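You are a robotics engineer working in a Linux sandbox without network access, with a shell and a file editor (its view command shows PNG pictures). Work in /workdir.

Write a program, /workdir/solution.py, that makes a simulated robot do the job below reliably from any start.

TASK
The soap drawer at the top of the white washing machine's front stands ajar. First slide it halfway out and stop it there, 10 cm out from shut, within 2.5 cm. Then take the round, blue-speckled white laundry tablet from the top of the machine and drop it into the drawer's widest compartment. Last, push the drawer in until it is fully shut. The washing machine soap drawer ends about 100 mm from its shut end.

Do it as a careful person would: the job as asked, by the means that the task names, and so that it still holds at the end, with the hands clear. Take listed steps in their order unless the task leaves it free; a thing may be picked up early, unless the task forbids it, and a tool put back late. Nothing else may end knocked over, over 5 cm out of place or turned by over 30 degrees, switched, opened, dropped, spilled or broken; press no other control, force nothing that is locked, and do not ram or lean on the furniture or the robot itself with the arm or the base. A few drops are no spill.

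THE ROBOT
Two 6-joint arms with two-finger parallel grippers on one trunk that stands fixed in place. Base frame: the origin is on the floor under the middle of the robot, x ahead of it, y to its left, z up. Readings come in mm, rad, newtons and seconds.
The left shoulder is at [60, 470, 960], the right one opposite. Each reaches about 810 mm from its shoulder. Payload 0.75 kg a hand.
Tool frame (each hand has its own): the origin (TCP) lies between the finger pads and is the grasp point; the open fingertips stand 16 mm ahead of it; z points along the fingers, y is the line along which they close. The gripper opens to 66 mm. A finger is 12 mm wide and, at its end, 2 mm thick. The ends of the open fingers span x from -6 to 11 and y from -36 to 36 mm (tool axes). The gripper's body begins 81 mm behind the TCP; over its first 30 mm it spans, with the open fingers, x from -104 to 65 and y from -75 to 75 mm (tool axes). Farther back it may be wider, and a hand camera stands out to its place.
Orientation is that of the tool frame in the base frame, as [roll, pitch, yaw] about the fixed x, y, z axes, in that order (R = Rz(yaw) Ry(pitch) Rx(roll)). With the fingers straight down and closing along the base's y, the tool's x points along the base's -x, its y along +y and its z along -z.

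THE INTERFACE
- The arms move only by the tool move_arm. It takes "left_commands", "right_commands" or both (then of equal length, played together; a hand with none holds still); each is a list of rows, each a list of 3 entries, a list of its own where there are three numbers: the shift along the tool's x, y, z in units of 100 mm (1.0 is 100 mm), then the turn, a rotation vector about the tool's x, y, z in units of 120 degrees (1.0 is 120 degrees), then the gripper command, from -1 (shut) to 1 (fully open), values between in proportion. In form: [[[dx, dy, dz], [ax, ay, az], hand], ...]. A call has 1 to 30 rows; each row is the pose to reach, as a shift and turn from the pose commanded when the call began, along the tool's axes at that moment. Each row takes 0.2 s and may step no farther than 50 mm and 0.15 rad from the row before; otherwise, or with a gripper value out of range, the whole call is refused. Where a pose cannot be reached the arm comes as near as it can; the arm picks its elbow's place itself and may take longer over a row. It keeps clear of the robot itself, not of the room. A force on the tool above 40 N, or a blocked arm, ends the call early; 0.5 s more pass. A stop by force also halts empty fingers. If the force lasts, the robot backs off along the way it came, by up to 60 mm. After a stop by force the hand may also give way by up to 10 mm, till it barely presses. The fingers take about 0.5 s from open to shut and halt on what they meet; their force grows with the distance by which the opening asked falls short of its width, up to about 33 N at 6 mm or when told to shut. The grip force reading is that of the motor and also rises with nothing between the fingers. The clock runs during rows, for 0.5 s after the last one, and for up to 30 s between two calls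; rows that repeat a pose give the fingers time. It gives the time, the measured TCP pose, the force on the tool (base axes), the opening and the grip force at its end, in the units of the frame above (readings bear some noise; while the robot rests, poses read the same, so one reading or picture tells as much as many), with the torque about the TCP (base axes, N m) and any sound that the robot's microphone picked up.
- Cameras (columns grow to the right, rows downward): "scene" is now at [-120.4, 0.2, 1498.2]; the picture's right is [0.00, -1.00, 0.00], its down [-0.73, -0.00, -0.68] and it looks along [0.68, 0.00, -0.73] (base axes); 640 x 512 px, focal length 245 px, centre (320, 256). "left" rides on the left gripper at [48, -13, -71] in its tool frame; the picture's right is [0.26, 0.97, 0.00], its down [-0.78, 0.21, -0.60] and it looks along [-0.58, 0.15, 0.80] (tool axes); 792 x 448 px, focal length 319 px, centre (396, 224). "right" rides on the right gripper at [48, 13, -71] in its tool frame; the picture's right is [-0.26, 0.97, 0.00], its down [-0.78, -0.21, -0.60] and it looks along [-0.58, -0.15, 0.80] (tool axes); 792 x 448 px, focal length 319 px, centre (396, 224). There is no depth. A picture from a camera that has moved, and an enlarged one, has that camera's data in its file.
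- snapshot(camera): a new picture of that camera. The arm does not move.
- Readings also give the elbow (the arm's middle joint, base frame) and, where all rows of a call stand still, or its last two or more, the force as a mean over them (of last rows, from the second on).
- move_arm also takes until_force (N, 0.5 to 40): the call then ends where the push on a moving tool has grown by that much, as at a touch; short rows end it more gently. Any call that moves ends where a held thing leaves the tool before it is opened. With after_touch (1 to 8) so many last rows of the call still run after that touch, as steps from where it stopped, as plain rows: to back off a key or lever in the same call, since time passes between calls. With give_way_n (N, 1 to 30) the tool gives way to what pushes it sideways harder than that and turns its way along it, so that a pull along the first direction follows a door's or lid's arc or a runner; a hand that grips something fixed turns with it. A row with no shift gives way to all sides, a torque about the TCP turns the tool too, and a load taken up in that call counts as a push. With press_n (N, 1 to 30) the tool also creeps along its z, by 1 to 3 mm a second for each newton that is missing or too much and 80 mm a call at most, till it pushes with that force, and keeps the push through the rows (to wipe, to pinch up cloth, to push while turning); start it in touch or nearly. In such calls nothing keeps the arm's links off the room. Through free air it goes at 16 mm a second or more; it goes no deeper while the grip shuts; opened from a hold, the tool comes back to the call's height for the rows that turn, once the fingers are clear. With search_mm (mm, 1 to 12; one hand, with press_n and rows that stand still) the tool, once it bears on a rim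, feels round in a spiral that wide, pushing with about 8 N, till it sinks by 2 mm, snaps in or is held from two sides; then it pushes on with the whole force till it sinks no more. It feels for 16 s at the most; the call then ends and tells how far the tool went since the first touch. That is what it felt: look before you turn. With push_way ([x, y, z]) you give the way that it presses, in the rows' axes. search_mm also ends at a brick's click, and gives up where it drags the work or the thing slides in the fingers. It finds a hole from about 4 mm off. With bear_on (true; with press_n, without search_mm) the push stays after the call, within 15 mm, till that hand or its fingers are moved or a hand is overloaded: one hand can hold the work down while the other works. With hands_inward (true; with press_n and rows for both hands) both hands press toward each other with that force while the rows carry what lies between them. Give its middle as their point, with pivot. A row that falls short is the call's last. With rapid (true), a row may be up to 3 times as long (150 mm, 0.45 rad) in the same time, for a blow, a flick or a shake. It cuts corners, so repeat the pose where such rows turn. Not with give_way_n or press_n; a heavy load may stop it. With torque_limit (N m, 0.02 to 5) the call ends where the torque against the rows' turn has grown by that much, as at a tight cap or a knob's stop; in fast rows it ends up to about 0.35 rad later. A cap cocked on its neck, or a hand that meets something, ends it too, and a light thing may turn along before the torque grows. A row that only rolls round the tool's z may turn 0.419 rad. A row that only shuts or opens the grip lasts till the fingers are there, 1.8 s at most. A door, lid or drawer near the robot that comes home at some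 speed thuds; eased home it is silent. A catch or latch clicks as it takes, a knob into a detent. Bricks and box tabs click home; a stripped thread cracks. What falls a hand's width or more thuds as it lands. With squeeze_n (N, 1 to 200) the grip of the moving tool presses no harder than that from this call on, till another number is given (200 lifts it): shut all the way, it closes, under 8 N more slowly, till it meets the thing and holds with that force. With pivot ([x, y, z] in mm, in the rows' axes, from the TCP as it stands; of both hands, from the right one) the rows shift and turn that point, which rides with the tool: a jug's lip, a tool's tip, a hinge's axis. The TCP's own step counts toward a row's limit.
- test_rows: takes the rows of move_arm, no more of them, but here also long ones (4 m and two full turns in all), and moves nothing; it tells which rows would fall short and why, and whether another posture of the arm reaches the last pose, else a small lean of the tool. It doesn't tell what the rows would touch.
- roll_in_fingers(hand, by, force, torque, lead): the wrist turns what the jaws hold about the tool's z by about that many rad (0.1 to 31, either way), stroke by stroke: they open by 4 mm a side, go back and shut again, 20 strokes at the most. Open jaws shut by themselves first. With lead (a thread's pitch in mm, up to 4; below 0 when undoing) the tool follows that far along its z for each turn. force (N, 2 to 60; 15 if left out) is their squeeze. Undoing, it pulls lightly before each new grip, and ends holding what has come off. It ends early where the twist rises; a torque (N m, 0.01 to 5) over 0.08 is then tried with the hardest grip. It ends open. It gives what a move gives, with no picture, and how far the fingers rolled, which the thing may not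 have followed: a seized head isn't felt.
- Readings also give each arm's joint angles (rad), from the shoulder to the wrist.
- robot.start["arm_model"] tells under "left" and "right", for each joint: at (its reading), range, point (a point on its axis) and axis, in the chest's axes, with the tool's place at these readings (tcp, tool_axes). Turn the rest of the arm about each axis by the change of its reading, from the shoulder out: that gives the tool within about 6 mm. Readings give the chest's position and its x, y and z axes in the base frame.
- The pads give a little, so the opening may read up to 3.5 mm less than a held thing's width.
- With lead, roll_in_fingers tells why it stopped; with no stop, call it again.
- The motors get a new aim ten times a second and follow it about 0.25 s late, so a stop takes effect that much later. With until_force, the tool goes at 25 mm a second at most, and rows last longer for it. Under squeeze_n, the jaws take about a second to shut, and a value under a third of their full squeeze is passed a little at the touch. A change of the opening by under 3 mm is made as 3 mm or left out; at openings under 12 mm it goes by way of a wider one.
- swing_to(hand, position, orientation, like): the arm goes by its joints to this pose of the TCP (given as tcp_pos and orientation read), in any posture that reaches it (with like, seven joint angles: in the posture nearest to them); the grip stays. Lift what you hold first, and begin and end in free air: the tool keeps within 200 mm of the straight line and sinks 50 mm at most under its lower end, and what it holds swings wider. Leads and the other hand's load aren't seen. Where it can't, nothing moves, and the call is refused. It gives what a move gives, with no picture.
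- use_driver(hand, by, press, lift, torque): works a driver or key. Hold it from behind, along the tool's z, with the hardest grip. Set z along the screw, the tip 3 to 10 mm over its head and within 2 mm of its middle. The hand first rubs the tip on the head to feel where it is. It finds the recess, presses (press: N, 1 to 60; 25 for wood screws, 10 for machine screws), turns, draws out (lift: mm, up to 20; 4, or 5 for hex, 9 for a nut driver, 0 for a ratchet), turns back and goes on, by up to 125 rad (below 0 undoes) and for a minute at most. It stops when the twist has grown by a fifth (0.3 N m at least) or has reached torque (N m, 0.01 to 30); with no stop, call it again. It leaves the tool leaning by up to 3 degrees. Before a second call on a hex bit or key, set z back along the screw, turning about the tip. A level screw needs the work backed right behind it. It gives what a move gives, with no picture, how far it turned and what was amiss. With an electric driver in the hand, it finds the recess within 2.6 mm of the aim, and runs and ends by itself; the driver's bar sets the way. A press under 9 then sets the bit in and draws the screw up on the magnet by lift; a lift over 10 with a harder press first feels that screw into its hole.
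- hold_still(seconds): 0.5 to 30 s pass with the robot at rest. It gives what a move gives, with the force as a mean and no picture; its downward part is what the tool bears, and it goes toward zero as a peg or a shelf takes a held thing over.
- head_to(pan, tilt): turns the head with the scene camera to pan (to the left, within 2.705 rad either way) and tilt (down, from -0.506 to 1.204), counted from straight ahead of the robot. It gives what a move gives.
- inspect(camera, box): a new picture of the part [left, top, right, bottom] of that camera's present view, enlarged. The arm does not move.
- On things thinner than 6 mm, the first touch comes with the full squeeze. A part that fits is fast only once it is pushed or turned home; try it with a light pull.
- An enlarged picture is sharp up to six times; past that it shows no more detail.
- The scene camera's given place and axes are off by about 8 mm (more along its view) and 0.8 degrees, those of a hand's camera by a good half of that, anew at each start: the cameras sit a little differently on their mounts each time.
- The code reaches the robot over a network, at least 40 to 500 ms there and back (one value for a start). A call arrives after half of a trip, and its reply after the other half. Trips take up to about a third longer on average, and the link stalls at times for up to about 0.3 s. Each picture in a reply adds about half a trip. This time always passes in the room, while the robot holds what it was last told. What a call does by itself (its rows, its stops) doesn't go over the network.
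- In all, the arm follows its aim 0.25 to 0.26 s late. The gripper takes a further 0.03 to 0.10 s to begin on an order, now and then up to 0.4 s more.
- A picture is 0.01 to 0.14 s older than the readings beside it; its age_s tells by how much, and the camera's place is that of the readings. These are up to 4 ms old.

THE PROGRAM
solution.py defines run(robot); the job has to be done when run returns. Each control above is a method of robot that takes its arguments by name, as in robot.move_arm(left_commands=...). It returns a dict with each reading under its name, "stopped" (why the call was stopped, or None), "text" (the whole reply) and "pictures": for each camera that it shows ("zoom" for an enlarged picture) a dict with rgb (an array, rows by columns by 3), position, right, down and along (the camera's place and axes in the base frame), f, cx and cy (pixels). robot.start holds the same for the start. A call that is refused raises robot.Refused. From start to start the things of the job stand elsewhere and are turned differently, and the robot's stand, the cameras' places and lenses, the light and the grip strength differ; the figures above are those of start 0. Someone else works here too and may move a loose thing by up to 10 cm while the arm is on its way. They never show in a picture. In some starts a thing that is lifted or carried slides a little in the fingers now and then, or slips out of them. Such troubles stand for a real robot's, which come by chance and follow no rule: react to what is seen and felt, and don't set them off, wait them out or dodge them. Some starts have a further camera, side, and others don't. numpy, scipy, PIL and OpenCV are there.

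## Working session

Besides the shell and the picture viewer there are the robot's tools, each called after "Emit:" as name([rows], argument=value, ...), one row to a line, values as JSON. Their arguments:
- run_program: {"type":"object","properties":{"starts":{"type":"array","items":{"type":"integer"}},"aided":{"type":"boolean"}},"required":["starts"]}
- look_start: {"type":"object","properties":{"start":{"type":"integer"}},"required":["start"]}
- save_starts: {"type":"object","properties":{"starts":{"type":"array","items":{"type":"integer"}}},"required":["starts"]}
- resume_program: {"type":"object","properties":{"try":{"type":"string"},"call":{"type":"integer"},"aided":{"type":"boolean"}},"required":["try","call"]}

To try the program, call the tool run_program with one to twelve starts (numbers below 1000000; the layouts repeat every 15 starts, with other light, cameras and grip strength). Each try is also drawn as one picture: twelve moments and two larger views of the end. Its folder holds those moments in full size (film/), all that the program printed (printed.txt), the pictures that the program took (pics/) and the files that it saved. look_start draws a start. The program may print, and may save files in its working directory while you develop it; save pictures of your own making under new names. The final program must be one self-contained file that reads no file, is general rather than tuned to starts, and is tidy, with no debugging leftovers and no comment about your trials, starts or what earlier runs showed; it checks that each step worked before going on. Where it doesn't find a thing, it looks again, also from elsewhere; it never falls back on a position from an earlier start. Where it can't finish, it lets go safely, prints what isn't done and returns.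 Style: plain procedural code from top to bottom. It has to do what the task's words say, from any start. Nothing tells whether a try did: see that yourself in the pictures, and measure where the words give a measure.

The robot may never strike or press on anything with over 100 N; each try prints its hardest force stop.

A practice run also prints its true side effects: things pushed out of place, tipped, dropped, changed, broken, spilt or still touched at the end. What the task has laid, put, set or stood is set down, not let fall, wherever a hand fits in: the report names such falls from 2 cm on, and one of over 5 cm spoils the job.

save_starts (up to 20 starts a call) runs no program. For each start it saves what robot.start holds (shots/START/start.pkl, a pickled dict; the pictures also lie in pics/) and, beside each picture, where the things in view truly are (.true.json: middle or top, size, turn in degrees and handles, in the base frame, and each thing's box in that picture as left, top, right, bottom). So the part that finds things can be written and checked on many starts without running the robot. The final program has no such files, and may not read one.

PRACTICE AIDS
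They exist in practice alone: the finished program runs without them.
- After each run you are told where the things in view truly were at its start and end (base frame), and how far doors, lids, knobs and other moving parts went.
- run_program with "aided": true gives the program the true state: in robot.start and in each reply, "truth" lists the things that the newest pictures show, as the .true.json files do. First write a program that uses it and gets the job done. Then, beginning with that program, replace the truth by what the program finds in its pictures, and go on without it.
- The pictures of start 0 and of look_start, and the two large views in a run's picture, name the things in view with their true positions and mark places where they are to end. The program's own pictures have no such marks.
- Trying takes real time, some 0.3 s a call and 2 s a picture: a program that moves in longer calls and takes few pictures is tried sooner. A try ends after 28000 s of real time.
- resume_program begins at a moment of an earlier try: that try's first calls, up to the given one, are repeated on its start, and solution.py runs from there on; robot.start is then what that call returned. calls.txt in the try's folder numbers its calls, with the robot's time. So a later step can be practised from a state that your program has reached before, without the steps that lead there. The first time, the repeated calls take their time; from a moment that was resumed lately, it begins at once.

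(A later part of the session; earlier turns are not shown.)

Emit:
run_program(starts=[0,1,4,7,9,12,13], aided=true)

```text
start 0: the program ran to its end; ended at 94 s after 81 calls; force stops 5, the hardest at 49 N; side effects: none; picture: runs/007_start0/film.png
truly, at the start (base frame, mm): washing machine soap drawer middle [527.0, 36.0, 770.0], slid to 40.0 (shut 0.0, open 200.0); laundry tablet middle [538.0, -63.0, 859.0], turned -79.0 degrees; washing machine soap drawer inside top [550.0, 80.0, 741.0], turned -90.0 degrees; washing machine program dial middle [476.0, -145.0, 776.0], turned to 0.0 degrees (shut 0.0, open 315.0); washing machine power button middle [484.0, -300.0, 760.0], slid to -0.0 (shut 0.0, open 2.0); laundry detergent middle [740.0, -290.0, 991.0], turned -90.0 degrees
truly, at the end (base frame, mm): washing machine soap drawer middle [470.0, 36.0, 770.0], slid to 97.3 (shut 0.0, open 200.0); laundry tablet middle [463.0, 83.0, 750.0], turned -69.0 degrees; washing machine soap drawer inside top [493.0, 80.0, 741.0], turned -90.0 degrees; tumble dryer water tank middle [538.0, -602.0, 768.0], slid to 0.0 (shut 0.0, open 200.0); tumble dryer program dial middle [456.0, -785.0, 776.0], turned to 0.0 degrees (shut 0.0, open 315.0)
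truly, parts that move: washing machine soap drawer slides from 0 (shut) to 200 (open) mm: 40 at the start, 40 to 118.6 on the way, 97.3 at the end; washing machine program dial turns from 0 (shut) to 315 (open) degrees: 0 at the start, 0 to 0 on the way, 0 at the end; washing machine power button slides from 0 (shut) to 2 (open) mm: -0 at the start, -0 to -0 on the way, -0 at the end; tumble dryer water tank slides from 0 (shut) to 200 (open) mm: 0 at the start, 0 to 0 on the way, 0 at the end; tumble dryer program dial turns from 0 (shut) to 315 (open) degrees: 0 at the start, 0 to 0 on the way, 0 at the end; washing machine start button slides from 0 (shut) to 2 (open) mm: -0 at the start, -0 to -0 on the way, -0 at the end; washing machine door turns from 0 (shut) to 130 (open) degrees: 0 at the start, 0 to 0 on the way, 0 at the end

start 1: the program ran to its end; ended at 96 s after 73 calls; force stops 0; side effects: none; picture: runs/007_start1/film.png
truly, at the start (base frame, mm): washing machine soap drawer middle [477.0, 36.0, 770.0], slid to 40.0 (shut 0.0, open 200.0); laundry tablet middle [540.0, -248.0, 859.0], turned 79.0 degrees; washing machine soap drawer inside top [500.0, 80.0, 741.0], turned -90.0 degrees; washing machine program dial middle [426.0, -145.0, 776.0], turned to 0.0 degrees (shut 0.0, open 315.0); washing machine power button middle [434.0, -300.0, 760.0], slid to -0.0 (shut 0.0, open 2.0)
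truly, at the end (base frame, mm): washing machine soap drawer middle [517.0, 36.0, 770.0], slid to -0.0 (shut 0.0, open 200.0); laundry tablet middle [502.0, 81.0, 750.0], turned 110.0 degrees; washing machine soap drawer inside top [540.0, 80.0, 741.0], turned -90.0 degrees; washing machine start button middle [434.0, -405.0, 760.0], slid to -0.0 (shut 0.0, open 2.0); tumble dryer water tank middle [488.0, -602.0, 768.0], slid to 0.0 (shut 0.0, open 200.0); tumble dryer program dial middle [406.0, -785.0, 776.0], turned to 0.0 degrees (shut 0.0, open 315.0)
truly, parts that move: washing machine soap drawer slides from 0 (shut) to 200 (open) mm: 40 at the start, -0 to 98.9 on the way, -0 at the end; washing machine program dial turns from 0 (shut) to 315 (open) degrees: 0 at the start, 0 to 0 on the way, 0 at the end; washing machine power button slides from 0 (shut) to 2 (open) mm: -0 at the start, -0 to -0 on the way, -0 at the end; tumble dryer water tank slides from 0 (shut) to 200 (open) mm: 0 at the start, 0 to 0 on the way, 0 at the end; tumble dryer program dial turns from 0 (shut) to 315 (open) degrees: 0 at the start, 0 to 0 on the way, 0 at the end; washing machine start button slides from 0 (shut) to 2 (open) mm: -0 at the start, -0 to -0 on the way, -0 at the end; washing machine door turns from 0 (shut) to 130 (open) degrees: 0 at the start, 0 to 0 on the way, 0 at the end

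start 4: the program ran to its end; ended at 89 s after 72 calls; force stops 0; side effects: none; picture: runs/007_start4/film.png
truly, at the start (base frame, mm): washing machine soap drawer middle [477.0, 36.0, 770.0], slid to 40.0 (shut 0.0, open 200.0); laundry tablet middle [560.0, -288.0, 859.0], turned -94.0 degrees; washing machine soap drawer inside top [500.0, 80.0, 741.0], turned -90.0 degrees; washing machine program dial middle [426.0, -145.0, 776.0], turned to 0.0 degrees (shut 0.0, open 315.0); washing machine power button middle [434.0, -300.0, 760.0], slid to -0.0 (shut 0.0, open 2.0); lid middle [690.0, -290.0, 1116.0], turned -90.0 degrees; laundry detergent middle [690.0, -290.0, 991.0], turned -90.0 degrees; washing machine start button middle [434.0, -405.0, 760.0], slid to -0.0 (shut 0.0, open 2.0)
truly, at the end (base frame, mm): washing machine soap drawer middle [517.0, 36.0, 770.0], slid to 0.0 (shut 0.0, open 200.0); laundry tablet middle [506.0, 94.0, 750.0], turned -51.0 degrees; washing machine soap drawer inside top [540.0, 80.0, 741.0], turned -90.0 degrees; tumble dryer water tank middle [488.0, -602.0, 768.0], slid to 0.0 (shut 0.0, open 200.0); washing machine power button middle [434.0, -300.0, 760.0], slid to -0.0 (shut 0.0, open 2.0); tumble dryer program dial middle [406.0, -785.0, 776.0], turned to 0.0 degrees (shut 0.0, open 315.0)
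truly, parts that move: washing machine soap drawer slides from 0 (shut) to 200 (open) mm: 40 at the start, 0 to 98.8 on the way, 0 at the end; washing machine program dial turns from 0 (shut) to 315 (open) degrees: 0 at the start, 0 to 0 on the way, 0 at the end; washing machine power button slides from 0 (shut) to 2 (open) mm: -0 at the start, -0 to -0 on the way, -0 at the end; washing machine start button slides from 0 (shut) to 2 (open) mm: -0 at the start, -0 to -0 on the way, -0 at the end; tumble dryer water tank slides from 0 (shut) to 200 (open) mm: 0 at the start, 0 to 0 on the way, 0 at the end; tumble dryer program dial turns from 0 (shut) to 315 (open) degrees: 0 at the start, 0 to 0 on the way, 0 at the end; washing machine door turns from 0 (shut) to 130 (open) degrees: 0 at the start, 0 to 0 on the way, 0 at the end

start 7: the program ran to its end; ended at 96 s after 77 calls; force stops 0; side effects: none; picture: runs/007_start7/film.png
truly, at the start (base frame, mm): washing machine soap drawer middle [427.0, 36.0, 770.0], slid to 40.0 (shut 0.0, open 200.0); laundry tablet middle [485.0, -58.0, 859.0], turned 114.0 degrees; washing machine soap drawer inside top [450.0, 80.0, 741.0], turned -90.0 degrees; washing machine program dial middle [376.0, -145.0, 776.0], turned to 0.0 degrees (shut 0.0, open 315.0); washing machine power button middle [384.0, -300.0, 760.0], slid to -0.0 (shut 0.0, open 2.0); laundry detergent middle [640.0, -290.0, 991.0], turned -90.0 degrees; lid middle [640.0, -290.0, 1116.0], turned -90.0 degrees; washing machine start button middle [384.0, -405.0, 760.0], slid to -0.0 (shut 0.0, open 2.0)
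truly, at the end (base frame, mm): washing machine soap drawer middle [467.0, 36.0, 770.0], slid to 0.0 (shut 0.0, open 200.0); laundry tablet middle [447.0, 71.0, 750.0], turned 140.0 degrees; washing machine soap drawer inside top [490.0, 80.0, 741.0], turned -90.0 degrees; washing machine start button middle [384.0, -405.0, 760.0], slid to -0.0 (shut 0.0, open 2.0); tumble dryer water tank middle [438.0, -602.0, 768.0], slid to 0.0 (shut 0.0, open 200.0); washing machine power button middle [384.0, -300.0, 760.0], slid to -0.0 (shut 0.0, open 2.0); tumble dryer program dial middle [356.0, -785.0, 776.0], turned to 0.0 degrees (shut 0.0, open 315.0)
truly, parts that move: washing machine soap drawer slides from 0 (shut) to 200 (open) mm: 40 at the start, 0 to 101 on the way, 0 at the end; washing machine program dial turns from 0 (shut) to 315 (open) degrees: 0 at the start, 0 to 0 on the way, 0 at the end; washing machine power button slides from 0 (shut) to 2 (open) mm: -0 at the start, -0 to -0 on the way, -0 at the end; washing machine start button slides from 0 (shut) to 2 (open) mm: -0 at the start, -0 to -0 on the way, -0 at the end; tumble dryer water tank slides from 0 (shut) to 200 (open) mm: 0 at the start, 0 to 0 on the way, 0 at the end; tumble dryer program dial turns from 0 (shut) to 315 (open) degrees: 0 at the start, 0 to 0 on the way, 0 at the end; washing machine door turns from 0 (shut) to 130 (open) degrees: 0 at the start, 0 to 0 on the way, 0 at the end

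start 9: the program ran to its end; ended at 116 s after 80 calls; force stops 5, the hardest at 63 N; side effects: laundry tablet on the floor; picture: runs/007_start9/film.png
truly, at the start (base frame, mm): washing machine soap drawer middle [477.0, 36.0, 770.0], slid to 40.0 (shut 0.0, open 200.0); laundry tablet middle [606.0, 83.0, 859.0], turned -83.0 degrees; washing machine soap drawer inside top [500.0, 80.0, 741.0], turned -90.0 degrees; washing machine program dial middle [426.0, -145.0, 776.0], turned to 0.0 degrees (shut 0.0, open 315.0); washing machine power button middle [434.0, -300.0, 760.0], slid to -0.0 (shut 0.0, open 2.0); laundry detergent middle [690.0, -290.0, 991.0], turned -90.0 degrees; washing machine start button middle [434.0, -405.0, 760.0], slid to -0.0 (shut 0.0, open 2.0); lid middle [690.0, -290.0, 1116.0], turned -90.0 degrees
truly, at the end (base frame, mm): 
truly, parts that move: washing machine soap drawer slides from 0 (shut) to 200 (open) mm: 40 at the start, 2.9 to 40 on the way, 2.9 at the end; washing machine program dial turns from 0 (shut) to 315 (open) degrees: 0 at the start, 0 to 0 on the way, 0 at the end; washing machine power button slides from 0 (shut) to 2 (open) mm: -0 at the start, -0 to -0 on the way, -0 at the end; washing machine start button slides from 0 (shut) to 2 (open) mm: -0 at the start, -0 to -0 on the way, -0 at the end; tumble dryer water tank slides from 0 (shut) to 200 (open) mm: 0 at the start, 0 to 0 on the way, 0 at the end; tumble dryer program dial turns from 0 (shut) to 315 (open) degrees: 0 at the start, 0 to 0 on the way, 0 at the end; washer water tap turns from 0 (shut) to 90 (open) degrees: 0 at the start, 0 to 0 on the way, 0 at the end; washing machine door turns from 0 (shut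) to 130 (open) degrees: 0 at the start, 0 to 0 on the way, 0 at the end

start 12: the program ran to its end; ended at 91 s after 63 calls; force stops 0; side effects: none; picture: runs/007_start12/film.png
truly, at the start (base frame, mm): washing machine soap drawer middle [427.0, 86.0, 770.0], slid to 40.0 (shut 0.0, open 200.0); laundry tablet middle [413.0, -8.0, 859.0], turned -94.0 degrees; washing machine soap drawer inside top [450.0, 130.0, 741.0], turned -90.0 degrees; washing machine program dial middle [376.0, -95.0, 776.0], turned to 0.0 degrees (shut 0.0, open 315.0); washing machine power button middle [384.0, -250.0, 760.0], slid to -0.0 (shut 0.0, open 2.0); lid middle [640.0, -240.0, 1116.0], turned -90.0 degrees; laundry detergent middle [640.0, -240.0, 991.0], turned -90.0 degrees; washing machine start button middle [384.0, -355.0, 760.0], slid to -0.0 (shut 0.0, open 2.0)
truly, at the end (base frame, mm): washing machine soap drawer middle [467.0, 86.0, 770.0], slid to 0.0 (shut 0.0, open 200.0); laundry tablet middle [432.0, 146.0, 750.0], turned -97.0 degrees; washing machine soap drawer inside top [490.0, 130.0, 741.0], turned -90.0 degrees; tumble dryer water tank middle [438.0, -552.0, 768.0], slid to 0.0 (shut 0.0, open 200.0); washing machine start button middle [384.0, -355.0, 760.0], slid to -0.0 (shut 0.0, open 2.0); tumble dryer program dial middle [356.0, -735.0, 776.0], turned to 0.0 degrees (shut 0.0, open 315.0); washing machine power button middle [384.0, -250.0, 760.0], slid to -0.0 (shut 0.0, open 2.0); face cloth middle [610.0, -643.0, 864.0], its own corners [[606.0, -561.0, 851.0], [607.0, -623.0, 851.0], [582.0, -752.0, 851.0], [708.0, -641.0, 851.0]], 51% lying open
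truly, parts that move: washing machine soap drawer slides from 0 (shut) to 200 (open) mm: 40 at the start, -0 to 95.9 on the way, 0 at the end; washing machine program dial turns from 0 (shut) to 315 (open) degrees: 0 at the start, 0 to 0 on the way, 0 at the end; washing machine power button slides from 0 (shut) to 2 (open) mm: -0 at the start, -0 to -0 on the way, -0 at the end; washing machine start button slides from 0 (shut) to 2 (open) mm: -0 at the start, -0 to -0 on the way, -0 at the end; tumble dryer water tank slides from 0 (shut) to 200 (open) mm: 0 at the start, 0 to 0 on the way, 0 at the end; tumble dryer program dial turns from 0 (shut) to 315 (open) degrees: 0 at the start, 0 to 0 on the way, 0 at the end; washing machine door turns from 0 (shut) to 130 (open) degrees: 0 at the start, 0 to 0 on the way, 0 at the end

start 13: the program ran to its end; ended at 81 s after 72 calls; force stops 1, the hardest at 40 N; side effects: none; picture: runs/007_start13/film.png
truly, at the start (base frame, mm): washing machine soap drawer middle [527.0, 86.0, 770.0], slid to 40.0 (shut 0.0, open 200.0); laundry tablet middle [572.0, 180.0, 859.0], turned -46.0 degrees; washing machine soap drawer inside top [550.0, 130.0, 741.0], turned -90.0 degrees; washing machine program dial middle [476.0, -95.0, 776.0], turned to 0.0 degrees (shut 0.0, open 315.0); washing machine start button middle [484.0, -355.0, 760.0], slid to -0.0 (shut 0.0, open 2.0); laundry detergent middle [740.0, -240.0, 991.0], turned -90.0 degrees; lid middle [740.0, -240.0, 1116.0], turned -90.0 degrees
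truly, at the end (base frame, mm): washing machine soap drawer middle [567.0, 86.0, 770.0], slid to -0.0 (shut 0.0, open 200.0); laundry tablet middle [544.0, 156.0, 859.0], turned -90.0 degrees; washing machine soap drawer inside top [590.0, 130.0, 741.0], turned -90.0 degrees; tumble dryer water tank middle [538.0, -551.0, 768.0], slid to 0.0 (shut 0.0, open 200.0); tumble dryer program dial middle [456.0, -735.0, 776.0], turned to 0.0 degrees (shut 0.0, open 315.0)
truly, parts that move: washing machine soap drawer slides from 0 (shut) to 200 (open) mm: 40 at the start, -0 to 106.3 on the way, -0 at the end; washing machine program dial turns from 0 (shut) to 315 (open) degrees: 0 at the start, 0 to 0 on the way, 0 at the end; washing machine start button slides from 0 (shut) to 2 (open) mm: -0 at the start, -0 to -0 on the way, -0 at the end; tumble dryer water tank slides from 0 (shut) to 200 (open) mm: 0 at the start, 0 to 0 on the way, 0 at the end; tumble dryer program dial turns from 0 (shut) to 315 (open) degrees: 0 at the start, 0 to 0 on the way, 0 at the end; washing machine power button slides from 0 (shut) to 2 (open) mm: -0 at the start, -0 to -0 on the way, -0 at the end; washing machine door turns from 0 (shut) to 130 (open) degrees: 0 at the start, 0 to 0 on the way, 0 at the end
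```

```bash
cd /workdir; ls; ls dev runs; cat dev/proto.py
```

```text
dev
pics
runs
shots
solution.py
start0
dev:
ba.py
base.py
g.pkl
model.py
mont.py
proto.py
showlog.py
tri.py
util.py

runs:
002_start2
003_start2
004_start2
005_start2
006_start0
006_start11
006_start5
006_start8
007_start0
007_start1
007_start12
007_start13
007_start4
007_start7
007_start9
import numpy as np, pickle
from scipy.spatial.transform import Rotation as Rot
SH={'left':np.array([60,470,960.]),'right':np.array([60,-470,960.])}
S={}
LOG=[]
def read(h):
    r=S['r']; R=Rot.from_euler('xyz', r[h+'_orientation']).as_matrix()
    return np.array(r[h+'_tcp_pos'],float)+16*R[:,2],R
def brief(h,tag=''):
    r=S['r']; p,R=read(h)
    print(f"{tag} t={r['clock']} tipM={(p-S.get('O',0)).round(1)} off={(p-S[h][0]).round(1)} rot={np.degrees(Rot.from_matrix(R@S[h][1].T).as_rotvec()).round(1)} F={r[h+'_ft_force']} w={r[h+'_grip_width']} ff={r[h+'_finger_force']} stop={r['stopped']}", [l for l in r['text'].split('\n') if 'sound' in l or 'hear' in l])
def rows(h,p,R,g,step,hold,n=None):
    p0,R0,g0=S[h]; p=np.array(p,float); R=R0 if R is None else R; g=g0 if g is None else g
    d=R0.T@((p-16*R[:,2])-(p0-16*R0[:,2])); w=Rot.from_matrix(R0.T@R).as_rotvec()
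    n=n or int(max(1,np.ceil(np.linalg.norm(d)/step),np.ceil(np.linalg.norm(w)/.13)))
    S[h]=(p,R,g)
    out=[[list(d*k/n/100),list(w*k/n/np.radians(120)),g] for k in range(1,n+1)]
    return out+[out[-1]]*hold
def move(robot,h,p,R=None,g=None,step=35,hold=0,**kw):
    r=robot.move_arm(**{h+'_commands':rows(h,p,R,g,step,hold)},**kw); S['r']=r
    extra=r['text'].split('head pan')[1].split('\n')[1:]+r['text'].split('clock:')[0].split('\n')[:-1]
    if extra: print('EXTRA',extra)
    if r['stopped']: print('STOP',r['stopped']); S[h]=(*read(h),S[h][2])
    return r
def settle(robot,h,p,tol=2,n=6):
    for k in range(n):
        e=p-read(h)[0]
        if np.abs(e).max()<tol: break
        move(robot,h,S[h][0]+e,step=15)
def leaning(az,lean,spin=0):
    return Rot.from_euler('ZYZ',[az,-lean,spin],degrees=True).as_matrix()@np.diag([-1.,1,-1])
def natural(h,p,least=0):
    d=p-SH[h]; az=np.degrees(np.arctan2(d[1],d[0]))
    for lean in range(least,60):
        R=leaning(az,lean)
        if np.linalg.norm(p-216*R[:,2]-SH[h])<575: break
    print('lean',lean,'az',az)
    return R
def park(robot,hs):
    kw={h+'_commands':rows(h,[250,SH[h][1]*1.1,1060],leaning(0,0),1,30,0,n=16) for h in hs}
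    S['r']=robot.move_arm(**kw)
def zoom(robot,p,half,tag):
    sc=S['sc']; d=np.array(p)-sc['position']; z=d@sc['along']
    u=sc['cx']+sc['f']*(d@sc['right'])/z; v=sc['cy']+sc['f']*(d@sc['down'])/z; half=half*sc['f']/z
    s=robot.inspect(camera='scene',box=[int(u-half),int(v-half*.8),int(u+half),int(v+half*.8)])
    LOG.append((tag,'zoom',S['r'],s)); return s
def snap(robot,h,tag):
    s=robot.snapshot(camera=h); LOG.append((tag,h,S['r'],s)); return s
def thing(s,n): return next((t for t in s['truth'] if t['name']==n),None)
def run(robot):
    try: job(robot)
    finally: pickle.dump((S.get('O'),LOG),open('log.pkl','wb'))
def job(robot):
    import sys
    out=sys.stdout; sys.stdout=open('trace.txt','w',buffering=1)
    S['r']=robot.start
    for h in SH: S[h]=(*read(h),1)
    park(robot,SH)
    robot.head_to(pan=-0.15,tilt=0.8)
    s=snap(robot,'scene','first'); S['sc']=s['pictures']['scene']
    O=np.array(thing(robot.start,'washing machine soap drawer')['handles'][0])*[1,1,0]+[66,110,0]; S['O']=O
    zoom(robot,[560,-150,850],680,'wide')
    s=zoom(robot,O+[120,-300,850],420,'machine')
    T=np.array(thing(s,'laundry tablet')['centre'])
    zoom(robot,O+[-30,-110,810],190,'drawer')
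    C=O+[-11,-72,0]
    h='left' if C[1]>0 else 'right'; sg=1 if h=='left' else -1
    p=O+[-55,-110,925]; move(robot,h,p,leaning(0,14)); snap(robot,h,'calib'); pass
    R=leaning(0,15,-90*sg); g=45/33-1; back=R[:,1]*np.sign(R[0,1])*22.5
    p=C+[0,0,868]-back; move(robot,h,p+[0,0,25],R,g); move(robot,h,p); settle(robot,h,p); brief(h,'hover'); snap(robot,h,'hover')
    for z in (845,828,812):
        p=C+[0,0,z]-back; move(robot,h,S[h][0]+p-read(h)[0],step=10); brief(h,'down')
    s=snap(robot,h,'in'); 
    for k in range(2):
        move(robot,h,S[h][0]+[-33,0,12 if k<1 else 0],step=6); brief(h,'pull')
    s=snap(robot,h,'pulled'); print(thing(s,'washing machine soap drawer'))
    move(robot,h,S[h][0]+[8,0,0],step=5); brief(h,'free')
    move(robot,h,S[h][0]+[0,0,110],step=20); park(robot,[h])
    s=zoom(robot,O+[-30,-110,810],190,'drawer2'); op=thing(s,'washing machine soap drawer')['now']; print('open',op)
    s=zoom(robot,O+[120,-300,850],420,'machine2'); T=np.array(thing(s,'laundry tablet')['centre'])
    D=O+[(16-op)/2,-70,0]
    h2=min(SH,key=lambda h:max(np.linalg.norm((T-SH[h])[:2]),np.linalg.norm((D-SH[h])[:2])))
    for k in range(3):
        p=T*[1,1,0]+[0,0,853]; R=natural(h2,p+[0,0,70],10)
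        move(robot,h2,p+[0,0,90],R); snap(robot,h2,'tab_high'); move(robot,h2,p+[0,0,32]); settle(robot,h2,p+[0,0,32]); brief(h2,'tab hover'); s=snap(robot,h2,'tab_hover')
        t=thing(s,'laundry tablet') or thing(zoom(robot,T,170,'tab_hover'),'laundry tablet'); T2=np.array(t['centre'])
        if np.linalg.norm(T2-T)<3: break
        print('moved',T,T2); T=T2
    settle(robot,h2,p); brief(h2,'tab low'); snap(robot,h2,'tab_low')
    move(robot,h2,S[h2][0],g=-1,hold=5,squeeze_n=15); brief(h2,'grip')
    move(robot,h2,S[h2][0]+[0,0,60],step=15); brief(h2,'lift')
    p=O+[30,-70,885]; R=natural(h2,p+[0,0,10]); move(robot,h2,p+[0,0,10],R,step=25); brief(h2,'carry')
    p=D+[0,0,870]; R=natural(h2,p+[0,0,20]); move(robot,h2,p+[0,0,25],R,step=20); settle(robot,h2,p); brief(h2,'over'); snap(robot,h2,'over')
    p=D+[0,0,812]; settle(robot,h2,p); brief(h2,'low'); snap(robot,h2,'low')
    r=move(robot,h2,S[h2][0],g=44/33-1,hold=2); brief(h2,'released'); 
    move(robot,h2,S[h2][0]+[0,0,120],step=20); snap(robot,h2,'after'); park(robot,[h2]); zoom(robot,O+[-30,-110,810],190,'dropped')
    R=leaning(0,22); p=O+[-2-op-15,-110,803]
    move(robot,h,p+[0,0,80],R,-.3); settle(robot,h,p+[0,0,45]); snap(robot,h,'push_hover'); settle(robot,h,p); brief(h,'push start'); pass
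    move(robot,h,S[h][0]+[op-15,0,0],step=10); brief(h,'push')
    move(robot,h,S[h][0]+[20,0,0],step=10)
    for k in range(14):
        r=move(robot,h,S[h][0]+[4,0,0],step=5)
        if r['stopped'] or 'click' in r['text']: break
    brief(h,'click')
    pass
    move(robot,h,S[h][0]+[-40,0,30],step=20); move(robot,h,S[h][0]+[0,0,100]); park(robot,[h]); zoom(robot,O+[-30,-110,810],190,'shut')
```

```bash
cd /workdir; for s in 0 9 13; do echo "=== $s"; ls runs/007_start$s; cat runs/007_start$s/trace.txt | cut -c1-220 | head -90; done
```

```text
=== 0
calls.txt
film
film.png
log.pkl
pics
printed.txt
solution.py
trace.txt
hover t=13.2 tipM=[-34.1 -72.9 860.2] off=[-1.4 -0.9 -2. ] rot=[0.2 0.5 0.2] F=[8.9, -9.5, 1.3] w=45.1 ff=0.1 stop=None []
down t=14.5 tipM=[-31.7 -74.6 848.2] off=[-0.3 -3.5  7. ] rot=[-0.7 -0.3  0.1] F=[2.4, -2.7, 4.4] w=45.1 ff=0.1 stop=None []
down t=15.8 tipM=[-33.9 -72.3 822.9] off=[-1.5 -3.8  7.7] rot=[-0.7 -0.2  0. ] F=[2.0, -2.4, 6.1] w=45.1 ff=0.0 stop=None []
down t=16.8 tipM=[-34.5 -75.  812. ] off=[-3.2 -6.8 13.5] rot=[-1.  -0.3 -0.2] F=[-2.3, -1.7, 9.9] w=44.4 ff=0.0 stop=None []
pull t=18.6 tipM=[-65.6 -64.5 795. ] off=[ -1.3   3.8 -15.5] rot=[1.2 1.2 0.3] F=[15.1, -15.9, -5.4] w=45.1 ff=0.4 stop=None []
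pull t=20.4 tipM=[-96.8 -65.6 796.9] off=[  0.4   2.6 -13.6] rot=[1.2 1.  0.4] F=[11.4, -14.3, -5.8] w=45.1 ff=0.8 stop=None []
{'name': 'washing machine soap drawer', 'centre': [471.0, 36.0, 770.0], 'handles': [[366.0, 40.0, 751.0]], 'moves': 'slides', 'axis': [-1.0, 0.0, 0.0], 'now': 95.6, 'shut_open': [0.0, 200.0]}
free t=21.5 tipM=[-93.  -66.4 799.7] off=[ -3.8   1.8 -10.8] rot=[0.9 0.7 0.1] F=[-4.0, 5.7, -5.3] w=45.1 ff=0.0 stop=None []
open 95.6
lean 21 az 40.413213114161636
tab hover t=33.0 tipM=[  51.2 -212.5  884. ] off=[ 1.  -0.2  8.7] rot=[ 0.5 -0.3 -0.3] F=[2.2, 1.5, 5.3] w=66.1 ff=0.1 stop=None []
tab low t=38.2 tipM=[  51.7 -211.7  858.8] off=[ 8.9  8.9 43.9] rot=[ 2.9 -3.1 -0.1] F=[5.2, 3.9, 28.5] w=65.5 ff=0.0 stop=None []
grip t=41.9 tipM=[  41.8 -200.4  857.6] off=[-1.  20.2 42.7] rot=[ 3.9 -2.5  0.5] F=[-2.1, 3.2, 26.3] w=35.3 ff=12.4 stop=None []
lift t=43.2 tipM=[  39.5 -220.2  864.1] off=[ -3.3   0.5 -10.8] rot=[-0.3  0.8 -0.1] F=[-8.8, -7.1, -4.7] w=35.3 ff=12.3 stop=None []
lean 44 az 50.214928291301284
carry t=45.0 tipM=[ 30.1 -73.1 896.5] off=[ 0.1 -3.1  1.5] rot=[-0.3  0.3 -0.4] F=[-15.1, -20.2, 0.7] w=35.3 ff=12.4 stop=None []
lean 31 az 54.78486109277691
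over t=51.8 tipM=[-39.2 -68.4 874.3] off=[ 0.  -0.4 -6.2] rot=[-0.5  0.3  0. ] F=[8.5, 12.9, 1.9] w=34.6 ff=14.8 stop=None []
low t=57.6 tipM=[-43.  -69.8 812.8] off=[ 1.3 -1.1  1.6] rot=[ 0.  -0.1 -0.2] F=[-13.4, -19.2, 2.2] w=34.6 ff=15.2 stop=None []
released t=59.1 tipM=[-42.8 -69.6 814.8] off=[ 1.5 -0.9  3.6] rot=[ 0.1 -0.  -0.3] F=[-12.3, -20.4, 2.4] w=44.4 ff=0.0 stop=None []
EXTRA ['stops so far: 1, the hardest at 43 N', 'stopped in row 2 (left hand): the force on the tool passed its limit at 43 N (the readings are from after the stop); the commanded pose is now the measured one']
STOP stopped in row 2 (left hand): the force on the tool passed its limit at 43 N (the readings are from after the stop); the commanded pose is now the measured one
EXTRA ['stops so far: 1, the hardest at 43 N']
EXTRA ['stops so far: 2, the hardest at 48 N', 'stopped in row 3 (left hand): the force on the tool passed its limit at 48 N (the readings are from after the stop); the commanded pose is now the measured one']
STOP stopped in row 3 (left hand): the force on the tool passed its limit at 48 N (the readings are from after the stop); the commanded pose is now the measured one
EXTRA ['stops so far: 2, the hardest at 48 N']
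EXTRA ['stops so far: 3, the hardest at 49 N', 'stopped in row 3 (left hand): the force on the tool passed its limit at 49 N (the readings are from after the stop); the commanded pose is now the measured one']
STOP stopped in row 3 (left hand): the force on the tool passed its limit at 49 N (the readings are from after the stop); the commanded pose is now the measured one
push start t=80.5 tipM=[-101.  -120.3  835.8] off=[0. 0. 0.] rot=[0. 0. 0.] F=[-4.5, 10.7, 0.5] w=23.4 ff=0.1 stop=stopped in row 3 (left hand): the force on the tool passed its limit at 49 N (the readings are from after
EXTRA ['stops so far: 3, the hardest at 49 N']
push t=82.9 tipM=[ -22.3 -121.7  839.4] off=[-1.9 -1.4  3.6] rot=[-0.3  0.   0.1] F=[-9.9, 14.7, 1.9] w=23.4 ff=0.1 stop=None []
EXTRA ['stops so far: 4, the hardest at 49 N', 'stopped in row 3 (left hand): the force on the tool passed its limit at 40 N (the readings are from after the stop); the commanded pose is now the measured one']
STOP stopped in row 3 (left hand): the force on the tool passed its limit at 40 N (the readings are from after the stop); the commanded pose is now the measured one
EXTRA ['stops so far: 4, the hardest at 49 N']
EXTRA ['stops so far: 4, the hardest at 49 N']
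EXTRA ['stops so far: 4, the hardest at 49 N']
EXTRA ['stops so far: 5, the hardest at 49 N', 'stopped in row 1 (left hand): the force on the tool passed its limit at 40 N (the readings are from after the stop); the commanded pose is now the measured one']
STOP stopped in row 1 (left hand): the force on the tool passed its limit at 40 N (the readings are from after the stop); the commanded pose is now the measured one
click t=87.6 tipM=[ -13.  -124.6  838.5] off=[0. 0. 0.] rot=[0. 0. 0.] F=[1.7, -2.9, 0.8] w=23.1 ff=0.0 stop=stopped in row 1 (left hand): the force on the tool passed its limit at 40 N (the readings are from after the s
EXTRA ['stops so far: 5, the hardest at 49 N']
EXTRA ['stops so far: 5, the hardest at 49 N']
=== 9
calls.txt
film
film.png
log.pkl
pics
printed.txt
solution.py
trace.txt
hover t=17.9 tipM=[-31.7 -72.1 861.2] off=[ 1.  -2.7  1.7] rot=[-0.1  0.1  0. ] F=[3.8, -6.5, 4.1] w=45.0 ff=0.1 stop=None []
down t=19.8 tipM=[-31.7 -71.2 844.7] off=[ 2.  -1.9  7.2] rot=[-0.5 -0.3  0. ] F=[1.2, -2.7, 5.8] w=45.0 ff=0.1 stop=None []
down t=21.3 tipM=[-30.7 -71.8 841.9] off=[ 4.1 -1.7 26.9] rot=[-1.1 -1.4  1.4] F=[-6.9, 3.7, 30.2] w=43.9 ff=0.2 stop=None []
EXTRA ['stops so far: 1, the hardest at 63 N', 'stopped in row 3 (left hand): the force on the tool passed its limit at 63 N (the readings are from after the stop); the commanded pose is now the measured one']
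STOP stopped in row 3 (left hand): the force on the tool passed its limit at 63 N (the readings are from after the stop); the commanded pose is now the measured one
down t=22.6 tipM=[-31.3 -71.4 842.4] off=[0. 0. 0.] rot=[0. 0. 0.] F=[-5.5, 4.9, 3.1] w=44.7 ff=0.0 stop=stopped in row 3 (left hand): the force on the tool passed its limit at 63 N (the readings are from after the stop)
EXTRA ['stops so far: 1, the hardest at 63 N']
pull t=25.2 tipM=[-61.8 -70.1 843.5] off=[  2.4   1.3 -10.9] rot=[ 0.8  0.7 -0.5] F=[10.1, -14.3, -3.4] w=45.0 ff=0.0 stop=None []
EXTRA ['stops so far: 1, the hardest at 63 N']
pull t=27.3 tipM=[-94.6 -68.4 844. ] off=[  2.7   3.  -10.3] rot=[ 1.1  0.6 -0.4] F=[10.2, -15.7, -3.9] w=45.0 ff=0.0 stop=None []
{'name': 'washing machine soap drawer', 'centre': [477.0, 36.0, 770.0], 'handles': [[372.0, 40.0, 751.0]], 'moves': 'slides', 'axis': [-1.0, 0.0, 0.0], 'now': 40.0, 'shut_open': [0.0, 200.0]}
EXTRA ['stops so far: 1, the hardest at 63 N']
free t=29.1 tipM=[-90.4 -67.9 847.1] off=[-1.2  3.5 -7.3] rot=[ 0.8  0.3 -0.6] F=[-5.0, 4.5, -5.0] w=45.0 ff=0.1 stop=None []
EXTRA ['stops so far: 1, the hardest at 63 N']
open 40.0
lean 32 az -35.32867900212013
EXTRA ['stops so far: 1, the hardest at 63 N']
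EXTRA ['stops so far: 1, the hardest at 63 N']
EXTRA ['stops so far: 1, the hardest at 63 N']
EXTRA ['stops so far: 1, the hardest at 63 N']
EXTRA ['stops so far: 1, the hardest at 63 N']
EXTRA ['stops so far: 1, the hardest at 63 N']
EXTRA ['stops so far: 1, the hardest at 63 N']
tab hover t=48.0 tipM=[168.8 -67.3 883.8] off=[-0.1 -5.5 -5.7] rot=[ 0.1  0.7 -0.7] F=[13.3, -10.6, 2.9] w=66.0 ff=0.0 stop=None []
EXTRA ['stops so far: 1, the hardest at 63 N']
EXTRA ['stops so far: 1, the hardest at 63 N']
EXTRA ['stops so far: 1, the hardest at 63 N']
EXTRA ['stops so far: 1, the hardest at 63 N']
EXTRA ['stops so far: 1, the hardest at 63 N']
EXTRA ['stops so far: 2, the hardest at 63 N', 'stopped in row 1 (left hand): the force on the tool passed its limit at 55 N (the readings are from after the stop); the commanded pose is now the measured one']
STOP stopped in row 1 (left hand): the force on the tool passed its limit at 55 N (the readings are from after the stop); the commanded pose is now the measured one
tab low t=55.5 tipM=[171.7 -66.7 867.9] off=[0. 0. 0.] rot=[0. 0. 0.] F=[-13.4, 9.3, -1.5] w=65.8 ff=0.1 stop=stopped in row 1 (left hand): the force on the tool passed its limit at 55 N (the readings are from after the 
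EXTRA ['stops so far: 2, the hardest at 63 N']
grip t=59.4 tipM=[171.9 -67.5 869.3] off=[ 0.2 -0.8  1.4] rot=[ 0.  -0.1 -0.3] F=[1.4, -1.6, 2.2] w=34.3 ff=15.4 stop=None []
EXTRA ['stops so far: 2, the hardest at 63 N']
lift t=61.3 tipM=[170.5 -66.7 902.2] off=[ -1.1   0.  -25.7] rot=[ 1.2  1.7 -0.4] F=[-0.1, 0.4, -8.3] w=34.3 ff=15.3 stop=None []
lean 3 az -43.70783311375007
EXTRA ['stops so far: 2, the hardest at 63 N']
carry t=63.3 tipM=[ 32.6 -67.9 899.4] off=[2.6 2.1 4.4] rot=[-0.2 -0.8 -0.2] F=[-18.1, 17.9, -3.3] w=34.3 ff=15.0 stop=None []
lean 0 az -46.81830296445183
EXTRA ['stops so far: 2, the hardest at 63 N']
EXTRA ['stops so far: 2, the hardest at 63 N']
EXTRA ['stops so far: 2, the hardest at 63 N']
over t=67.1 tipM=[-12.9 -70.  870. ] off=[  1.5   2.1 -10.3] rot=[ 1.1  0.5 -0.3] F=[14.7, -17.4, -0.4] w=34.3 ff=15.1 stop=None []
EXTRA ['stops so far: 2, the hardest at 63 N']
EXTRA ['stops so far: 3, the hardest at 63 N', 'stopped in row 3 (left hand): the force on the tool passed its limit at 54 N (the readings are from after the stop); the commanded pose is now the measured one']
STOP stopped in row 3 (left hand): the force on the tool passed its limit at 54 N (the readings are from after the stop); the commanded pose is now the measured one
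EXTRA ['stops so far: 3, the hardest at 63 N']
EXTRA ['stops so far: 4, the hardest at 63 N', 'stopped in row 2 (left hand): the force on the tool passed its limit at 52 N (the readings are from after the stop); the commanded pose is now the measured one']
STOP stopped in row 2 (left hand): the force on the tool passed its limit at 52 N (the readings are from after the stop); the commanded pose is now the measured one
EXTRA ['stops so far: 4, the hardest at 63 N']
EXTRA ['stops so far: 5, the hardest at 63 N', 'stopped in row 2 (left hand): the force on the tool passed its limit at 48 N (the readings are from after the stop); the commanded pose is now the measured one']
STOP stopped in row 2 (left hand): the force on the tool passed its limit at 48 N (the readings are from after the stop); the commanded pose is now the measured one
low t=76.0 tipM=[ -4.2 -78.1 855.4] off=[0. 0. 0.] rot=[0. 0. 0.] F=[-11.7, 12.4, -1.1] w=34.1 ff=13.8 stop=stopped in row 2 (left hand): the force on the tool passed its limit at 48 N (the readings are from after the st
EXTRA ['stops so far: 5, the hardest at 63 N']
released t=78.4 tipM=[ -3.9 -78.8 856.3] off=[ 0.3 -0.7  0.9] rot=[-0.   0.   0.1] F=[-8.1, 7.8, 1.3] w=43.9 ff=0.1 stop=None []
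EXTRA ['stops so far: 5, the hardest at 63 N']
EXTRA ['stops so far: 5, the hardest at 63 N']
EXTRA ['stops so far: 5, the hardest at 63 N']
EXTRA ['stops so far: 5, the hardest at 63 N']
EXTRA ['stops so far: 5, the hardest at 63 N']
EXTRA ['stops so far: 5, the hardest at 63 N']
EXTRA ['stops so far: 5, the hardest at 63 N']
EXTRA ['stops so far: 5, the hardest at 63 N']
EXTRA ['stops so far: 5, the hardest at 63 N']
EXTRA ['stops so far: 5, the hardest at 63 N']
EXTRA ['stops so far: 5, the hardest at 63 N']
EXTRA ['stops so far: 5, the hardest at 63 N']
EXTRA ['stops so far: 5, the hardest at 63 N']
push start t=102.9 tipM=[ -56.6 -109.2  803.3] off=[ 2.3  2.8 -5.2] rot=[ 0.5 -0.3  0.3] F=[-4.9, 10.3, -0.9] w=22.9 ff=0.1 stop=None []
EXTRA ['stops so far: 5, the hardest at 63 N']
push t=104.3 tipM=[ -35.3 -114.6  810.9] off=[-1.4 -2.6  2.4] rot=[-0.3 -0.5 -0.1] F=[-10.8, 16.5, 1.5] w=22.9 ff=0.1 stop=None []
EXTRA ['stops so far: 5, the hardest at 63 N']
EXTRA ['heard: thud', 'stops so far: 5, the hardest at 63 N']
EXTRA ['heard: click', 'stops so far: 5, the hardest at 63 N']
click t=107.7 tipM=[ -13.8 -117.8  810.5] off=[-7.9 -5.8  2. ] rot=[ 0.   0.1 -0.6] F=[-19.4, 19.3, 3.7] w=22.4 ff=0.1 stop=None ['heard: click']
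EXTRA ['stops so far: 5, the hardest at 63 N']
EXTRA ['stops so far: 5, the hardest at 63 N']
=== 13
calls.txt
film
film.png
log.pkl
pics
printed.txt
solution.py
trace.txt
hover t=13.7 tipM=[-32.7 -72.9 861.2] off=[ 0.7 -3.4  6.1] rot=[-0.3 -0.5 -0.3] F=[3.5, -4.3, 6.3] w=45.1 ff=0.1 stop=None []
down t=14.9 tipM=[-32.2 -72.  839.7] off=[ 1.2 -3.4  6.6] rot=[-0.4 -0.5 -0.2] F=[2.6, -4.6, 5.4] w=45.1 ff=0.1 stop=None []
down t=15.9 tipM=[-32.4 -71.5 822.4] off=[ 1.5 -3.   6.8] rot=[-0.4 -0.5 -0.2] F=[3.3, -4.2, 5.5] w=45.1 ff=0.0 stop=None []
down t=16.8 tipM=[-31.7 -71.7 806. ] off=[ 2.6 -2.7  6.6] rot=[-0.3 -0.6 -0.1] F=[4.7, -4.7, 6.9] w=45.1 ff=0.1 stop=None []
pull t=18.7 tipM=[-66.2 -64.3 796.6] off=[  1.1   4.7 -14.8] rot=[1.4 0.9 0.1] F=[14.1, -14.0, -6.6] w=45.1 ff=0.5 stop=None []
pull t=20.4 tipM=[-98.7 -64.5 798.9] off=[  1.5   4.5 -12.5] rot=[1.4 0.7 0.3] F=[13.9, -13.0, -5.8] w=45.1 ff=0.5 stop=None []
{'name': 'washing machine soap drawer', 'centre': [461.0, 86.0, 770.0], 'handles': [[356.0, 90.0, 751.0]], 'moves': 'slides', 'axis': [-1.0, 0.0, 0.0], 'now': 106.2, 'shut_open': [0.0, 200.0]}
free t=21.5 tipM=[-96.1 -64.4 800.3] off=[ -3.9   4.7 -11.1] rot=[ 1.3  0.7 -0.2] F=[-5.1, 5.9, -6.2] w=45.1 ff=0.0 stop=None []
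open 106.3
lean 11 az -29.52748688671023
tab hover t=36.2 tipM=[ 85.9 -21.6 887.4] off=[ 1.1 -1.1  4.3] rot=[-0.1 -0.1  0. ] F=[8.4, -4.6, 6.6] w=65.9 ff=0.0 stop=None []
tab low t=37.5 tipM=[ 84.8 -21.1 854.7] off=[ 1.8 -2.2  6. ] rot=[-0.2 -0.4  0.1] F=[6.6, -3.0, 6.5] w=65.9 ff=0.0 stop=None []
grip t=40.9 tipM=[ 84.6 -20.7 852.4] off=[ 1.6 -1.7  3.7] rot=[-0.2 -0.4 -0.2] F=[0.1, -0.2, 5.6] w=34.0 ff=15.9 stop=None []
lift t=42.6 tipM=[ 80.  -17.5 884.4] off=[ -3.    1.5 -24.3] rot=[ 1.3  2.2 -0.1] F=[11.9, -6.7, -5.6] w=34.0 ff=14.4 stop=None []
lean 5 az -36.58864432526149
EXTRA ['stopped in row 3 (left hand): the held thing left the tool; the commanded pose is now the measured one']
STOP stopped in row 3 (left hand): the held thing left the tool; the commanded pose is now the measured one
carry t=44.0 tipM=[ 42.5 -56.5 893. ] off=[0. 0. 0.] rot=[0. 0. 0.] F=[14.5, -9.6, 4.7] w=11.8 ff=0.0 stop=stopped in row 3 (left hand): the held thing left the tool; the commanded pose is now the measured one []
lean 0 az -41.60751966766131
over t=47.9 tipM=[-45.6 -70.7 870.8] off=[ 2.9  2.2 -0.6] rot=[ 0.1 -0.2  0.2] F=[10.9, -9.0, 3.5] w=0.0 ff=26.1 stop=None []
low t=50.1 tipM=[-45.1 -70.8 812.2] off=[ 4.  -1.5  8.5] rot=[-0.5 -0.9  0.2] F=[3.5, -4.4, 5.4] w=0.0 ff=26.2 stop=None []
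released t=51.5 tipM=[-45.7 -69.6 809. ] off=[ 3.4 -0.3  5.3] rot=[-0.5 -0.9  0.2] F=[2.1, -3.8, 4.3] w=44.4 ff=0.1 stop=None []
push start t=64.5 tipM=[-123.6 -110.2  802.8] off=[ 5.4 -1.1  9. ] rot=[-0.7 -1.   0.4] F=[3.5, -4.6, 6.4] w=23.3 ff=0.0 stop=None []
push t=67.1 tipM=[ -39.1 -108.3  797.2] off=[-1.5  0.8  3.5] rot=[-0.1 -0.3 -0. ] F=[-14.6, 14.3, 1.5] w=23.3 ff=0.2 stop=None []
EXTRA ['heard: click', 'stops so far: 1, the hardest at 40 N', 'stopped in row 1 (left hand): the force on the tool passed its limit at 40 N (the readings are from after the stop); the commanded pose is now the measured 
STOP stopped in row 1 (left hand): the force on the tool passed its limit at 40 N (the readings are from after the stop); the commanded pose is now the measured one
click t=74.6 tipM=[   0.8 -113.4  794.8] off=[0. 0. 0.] rot=[0. 0. 0.] F=[6.5, -7.7, 2.0] w=22.9 ff=0.0 stop=stopped in row 1 (left hand): the force on the tool passed its limit at 40 N (the readings are from after the s
EXTRA ['stops so far: 1, the hardest at 40 N']
EXTRA ['stops so far: 1, the hardest at 40 N']
```

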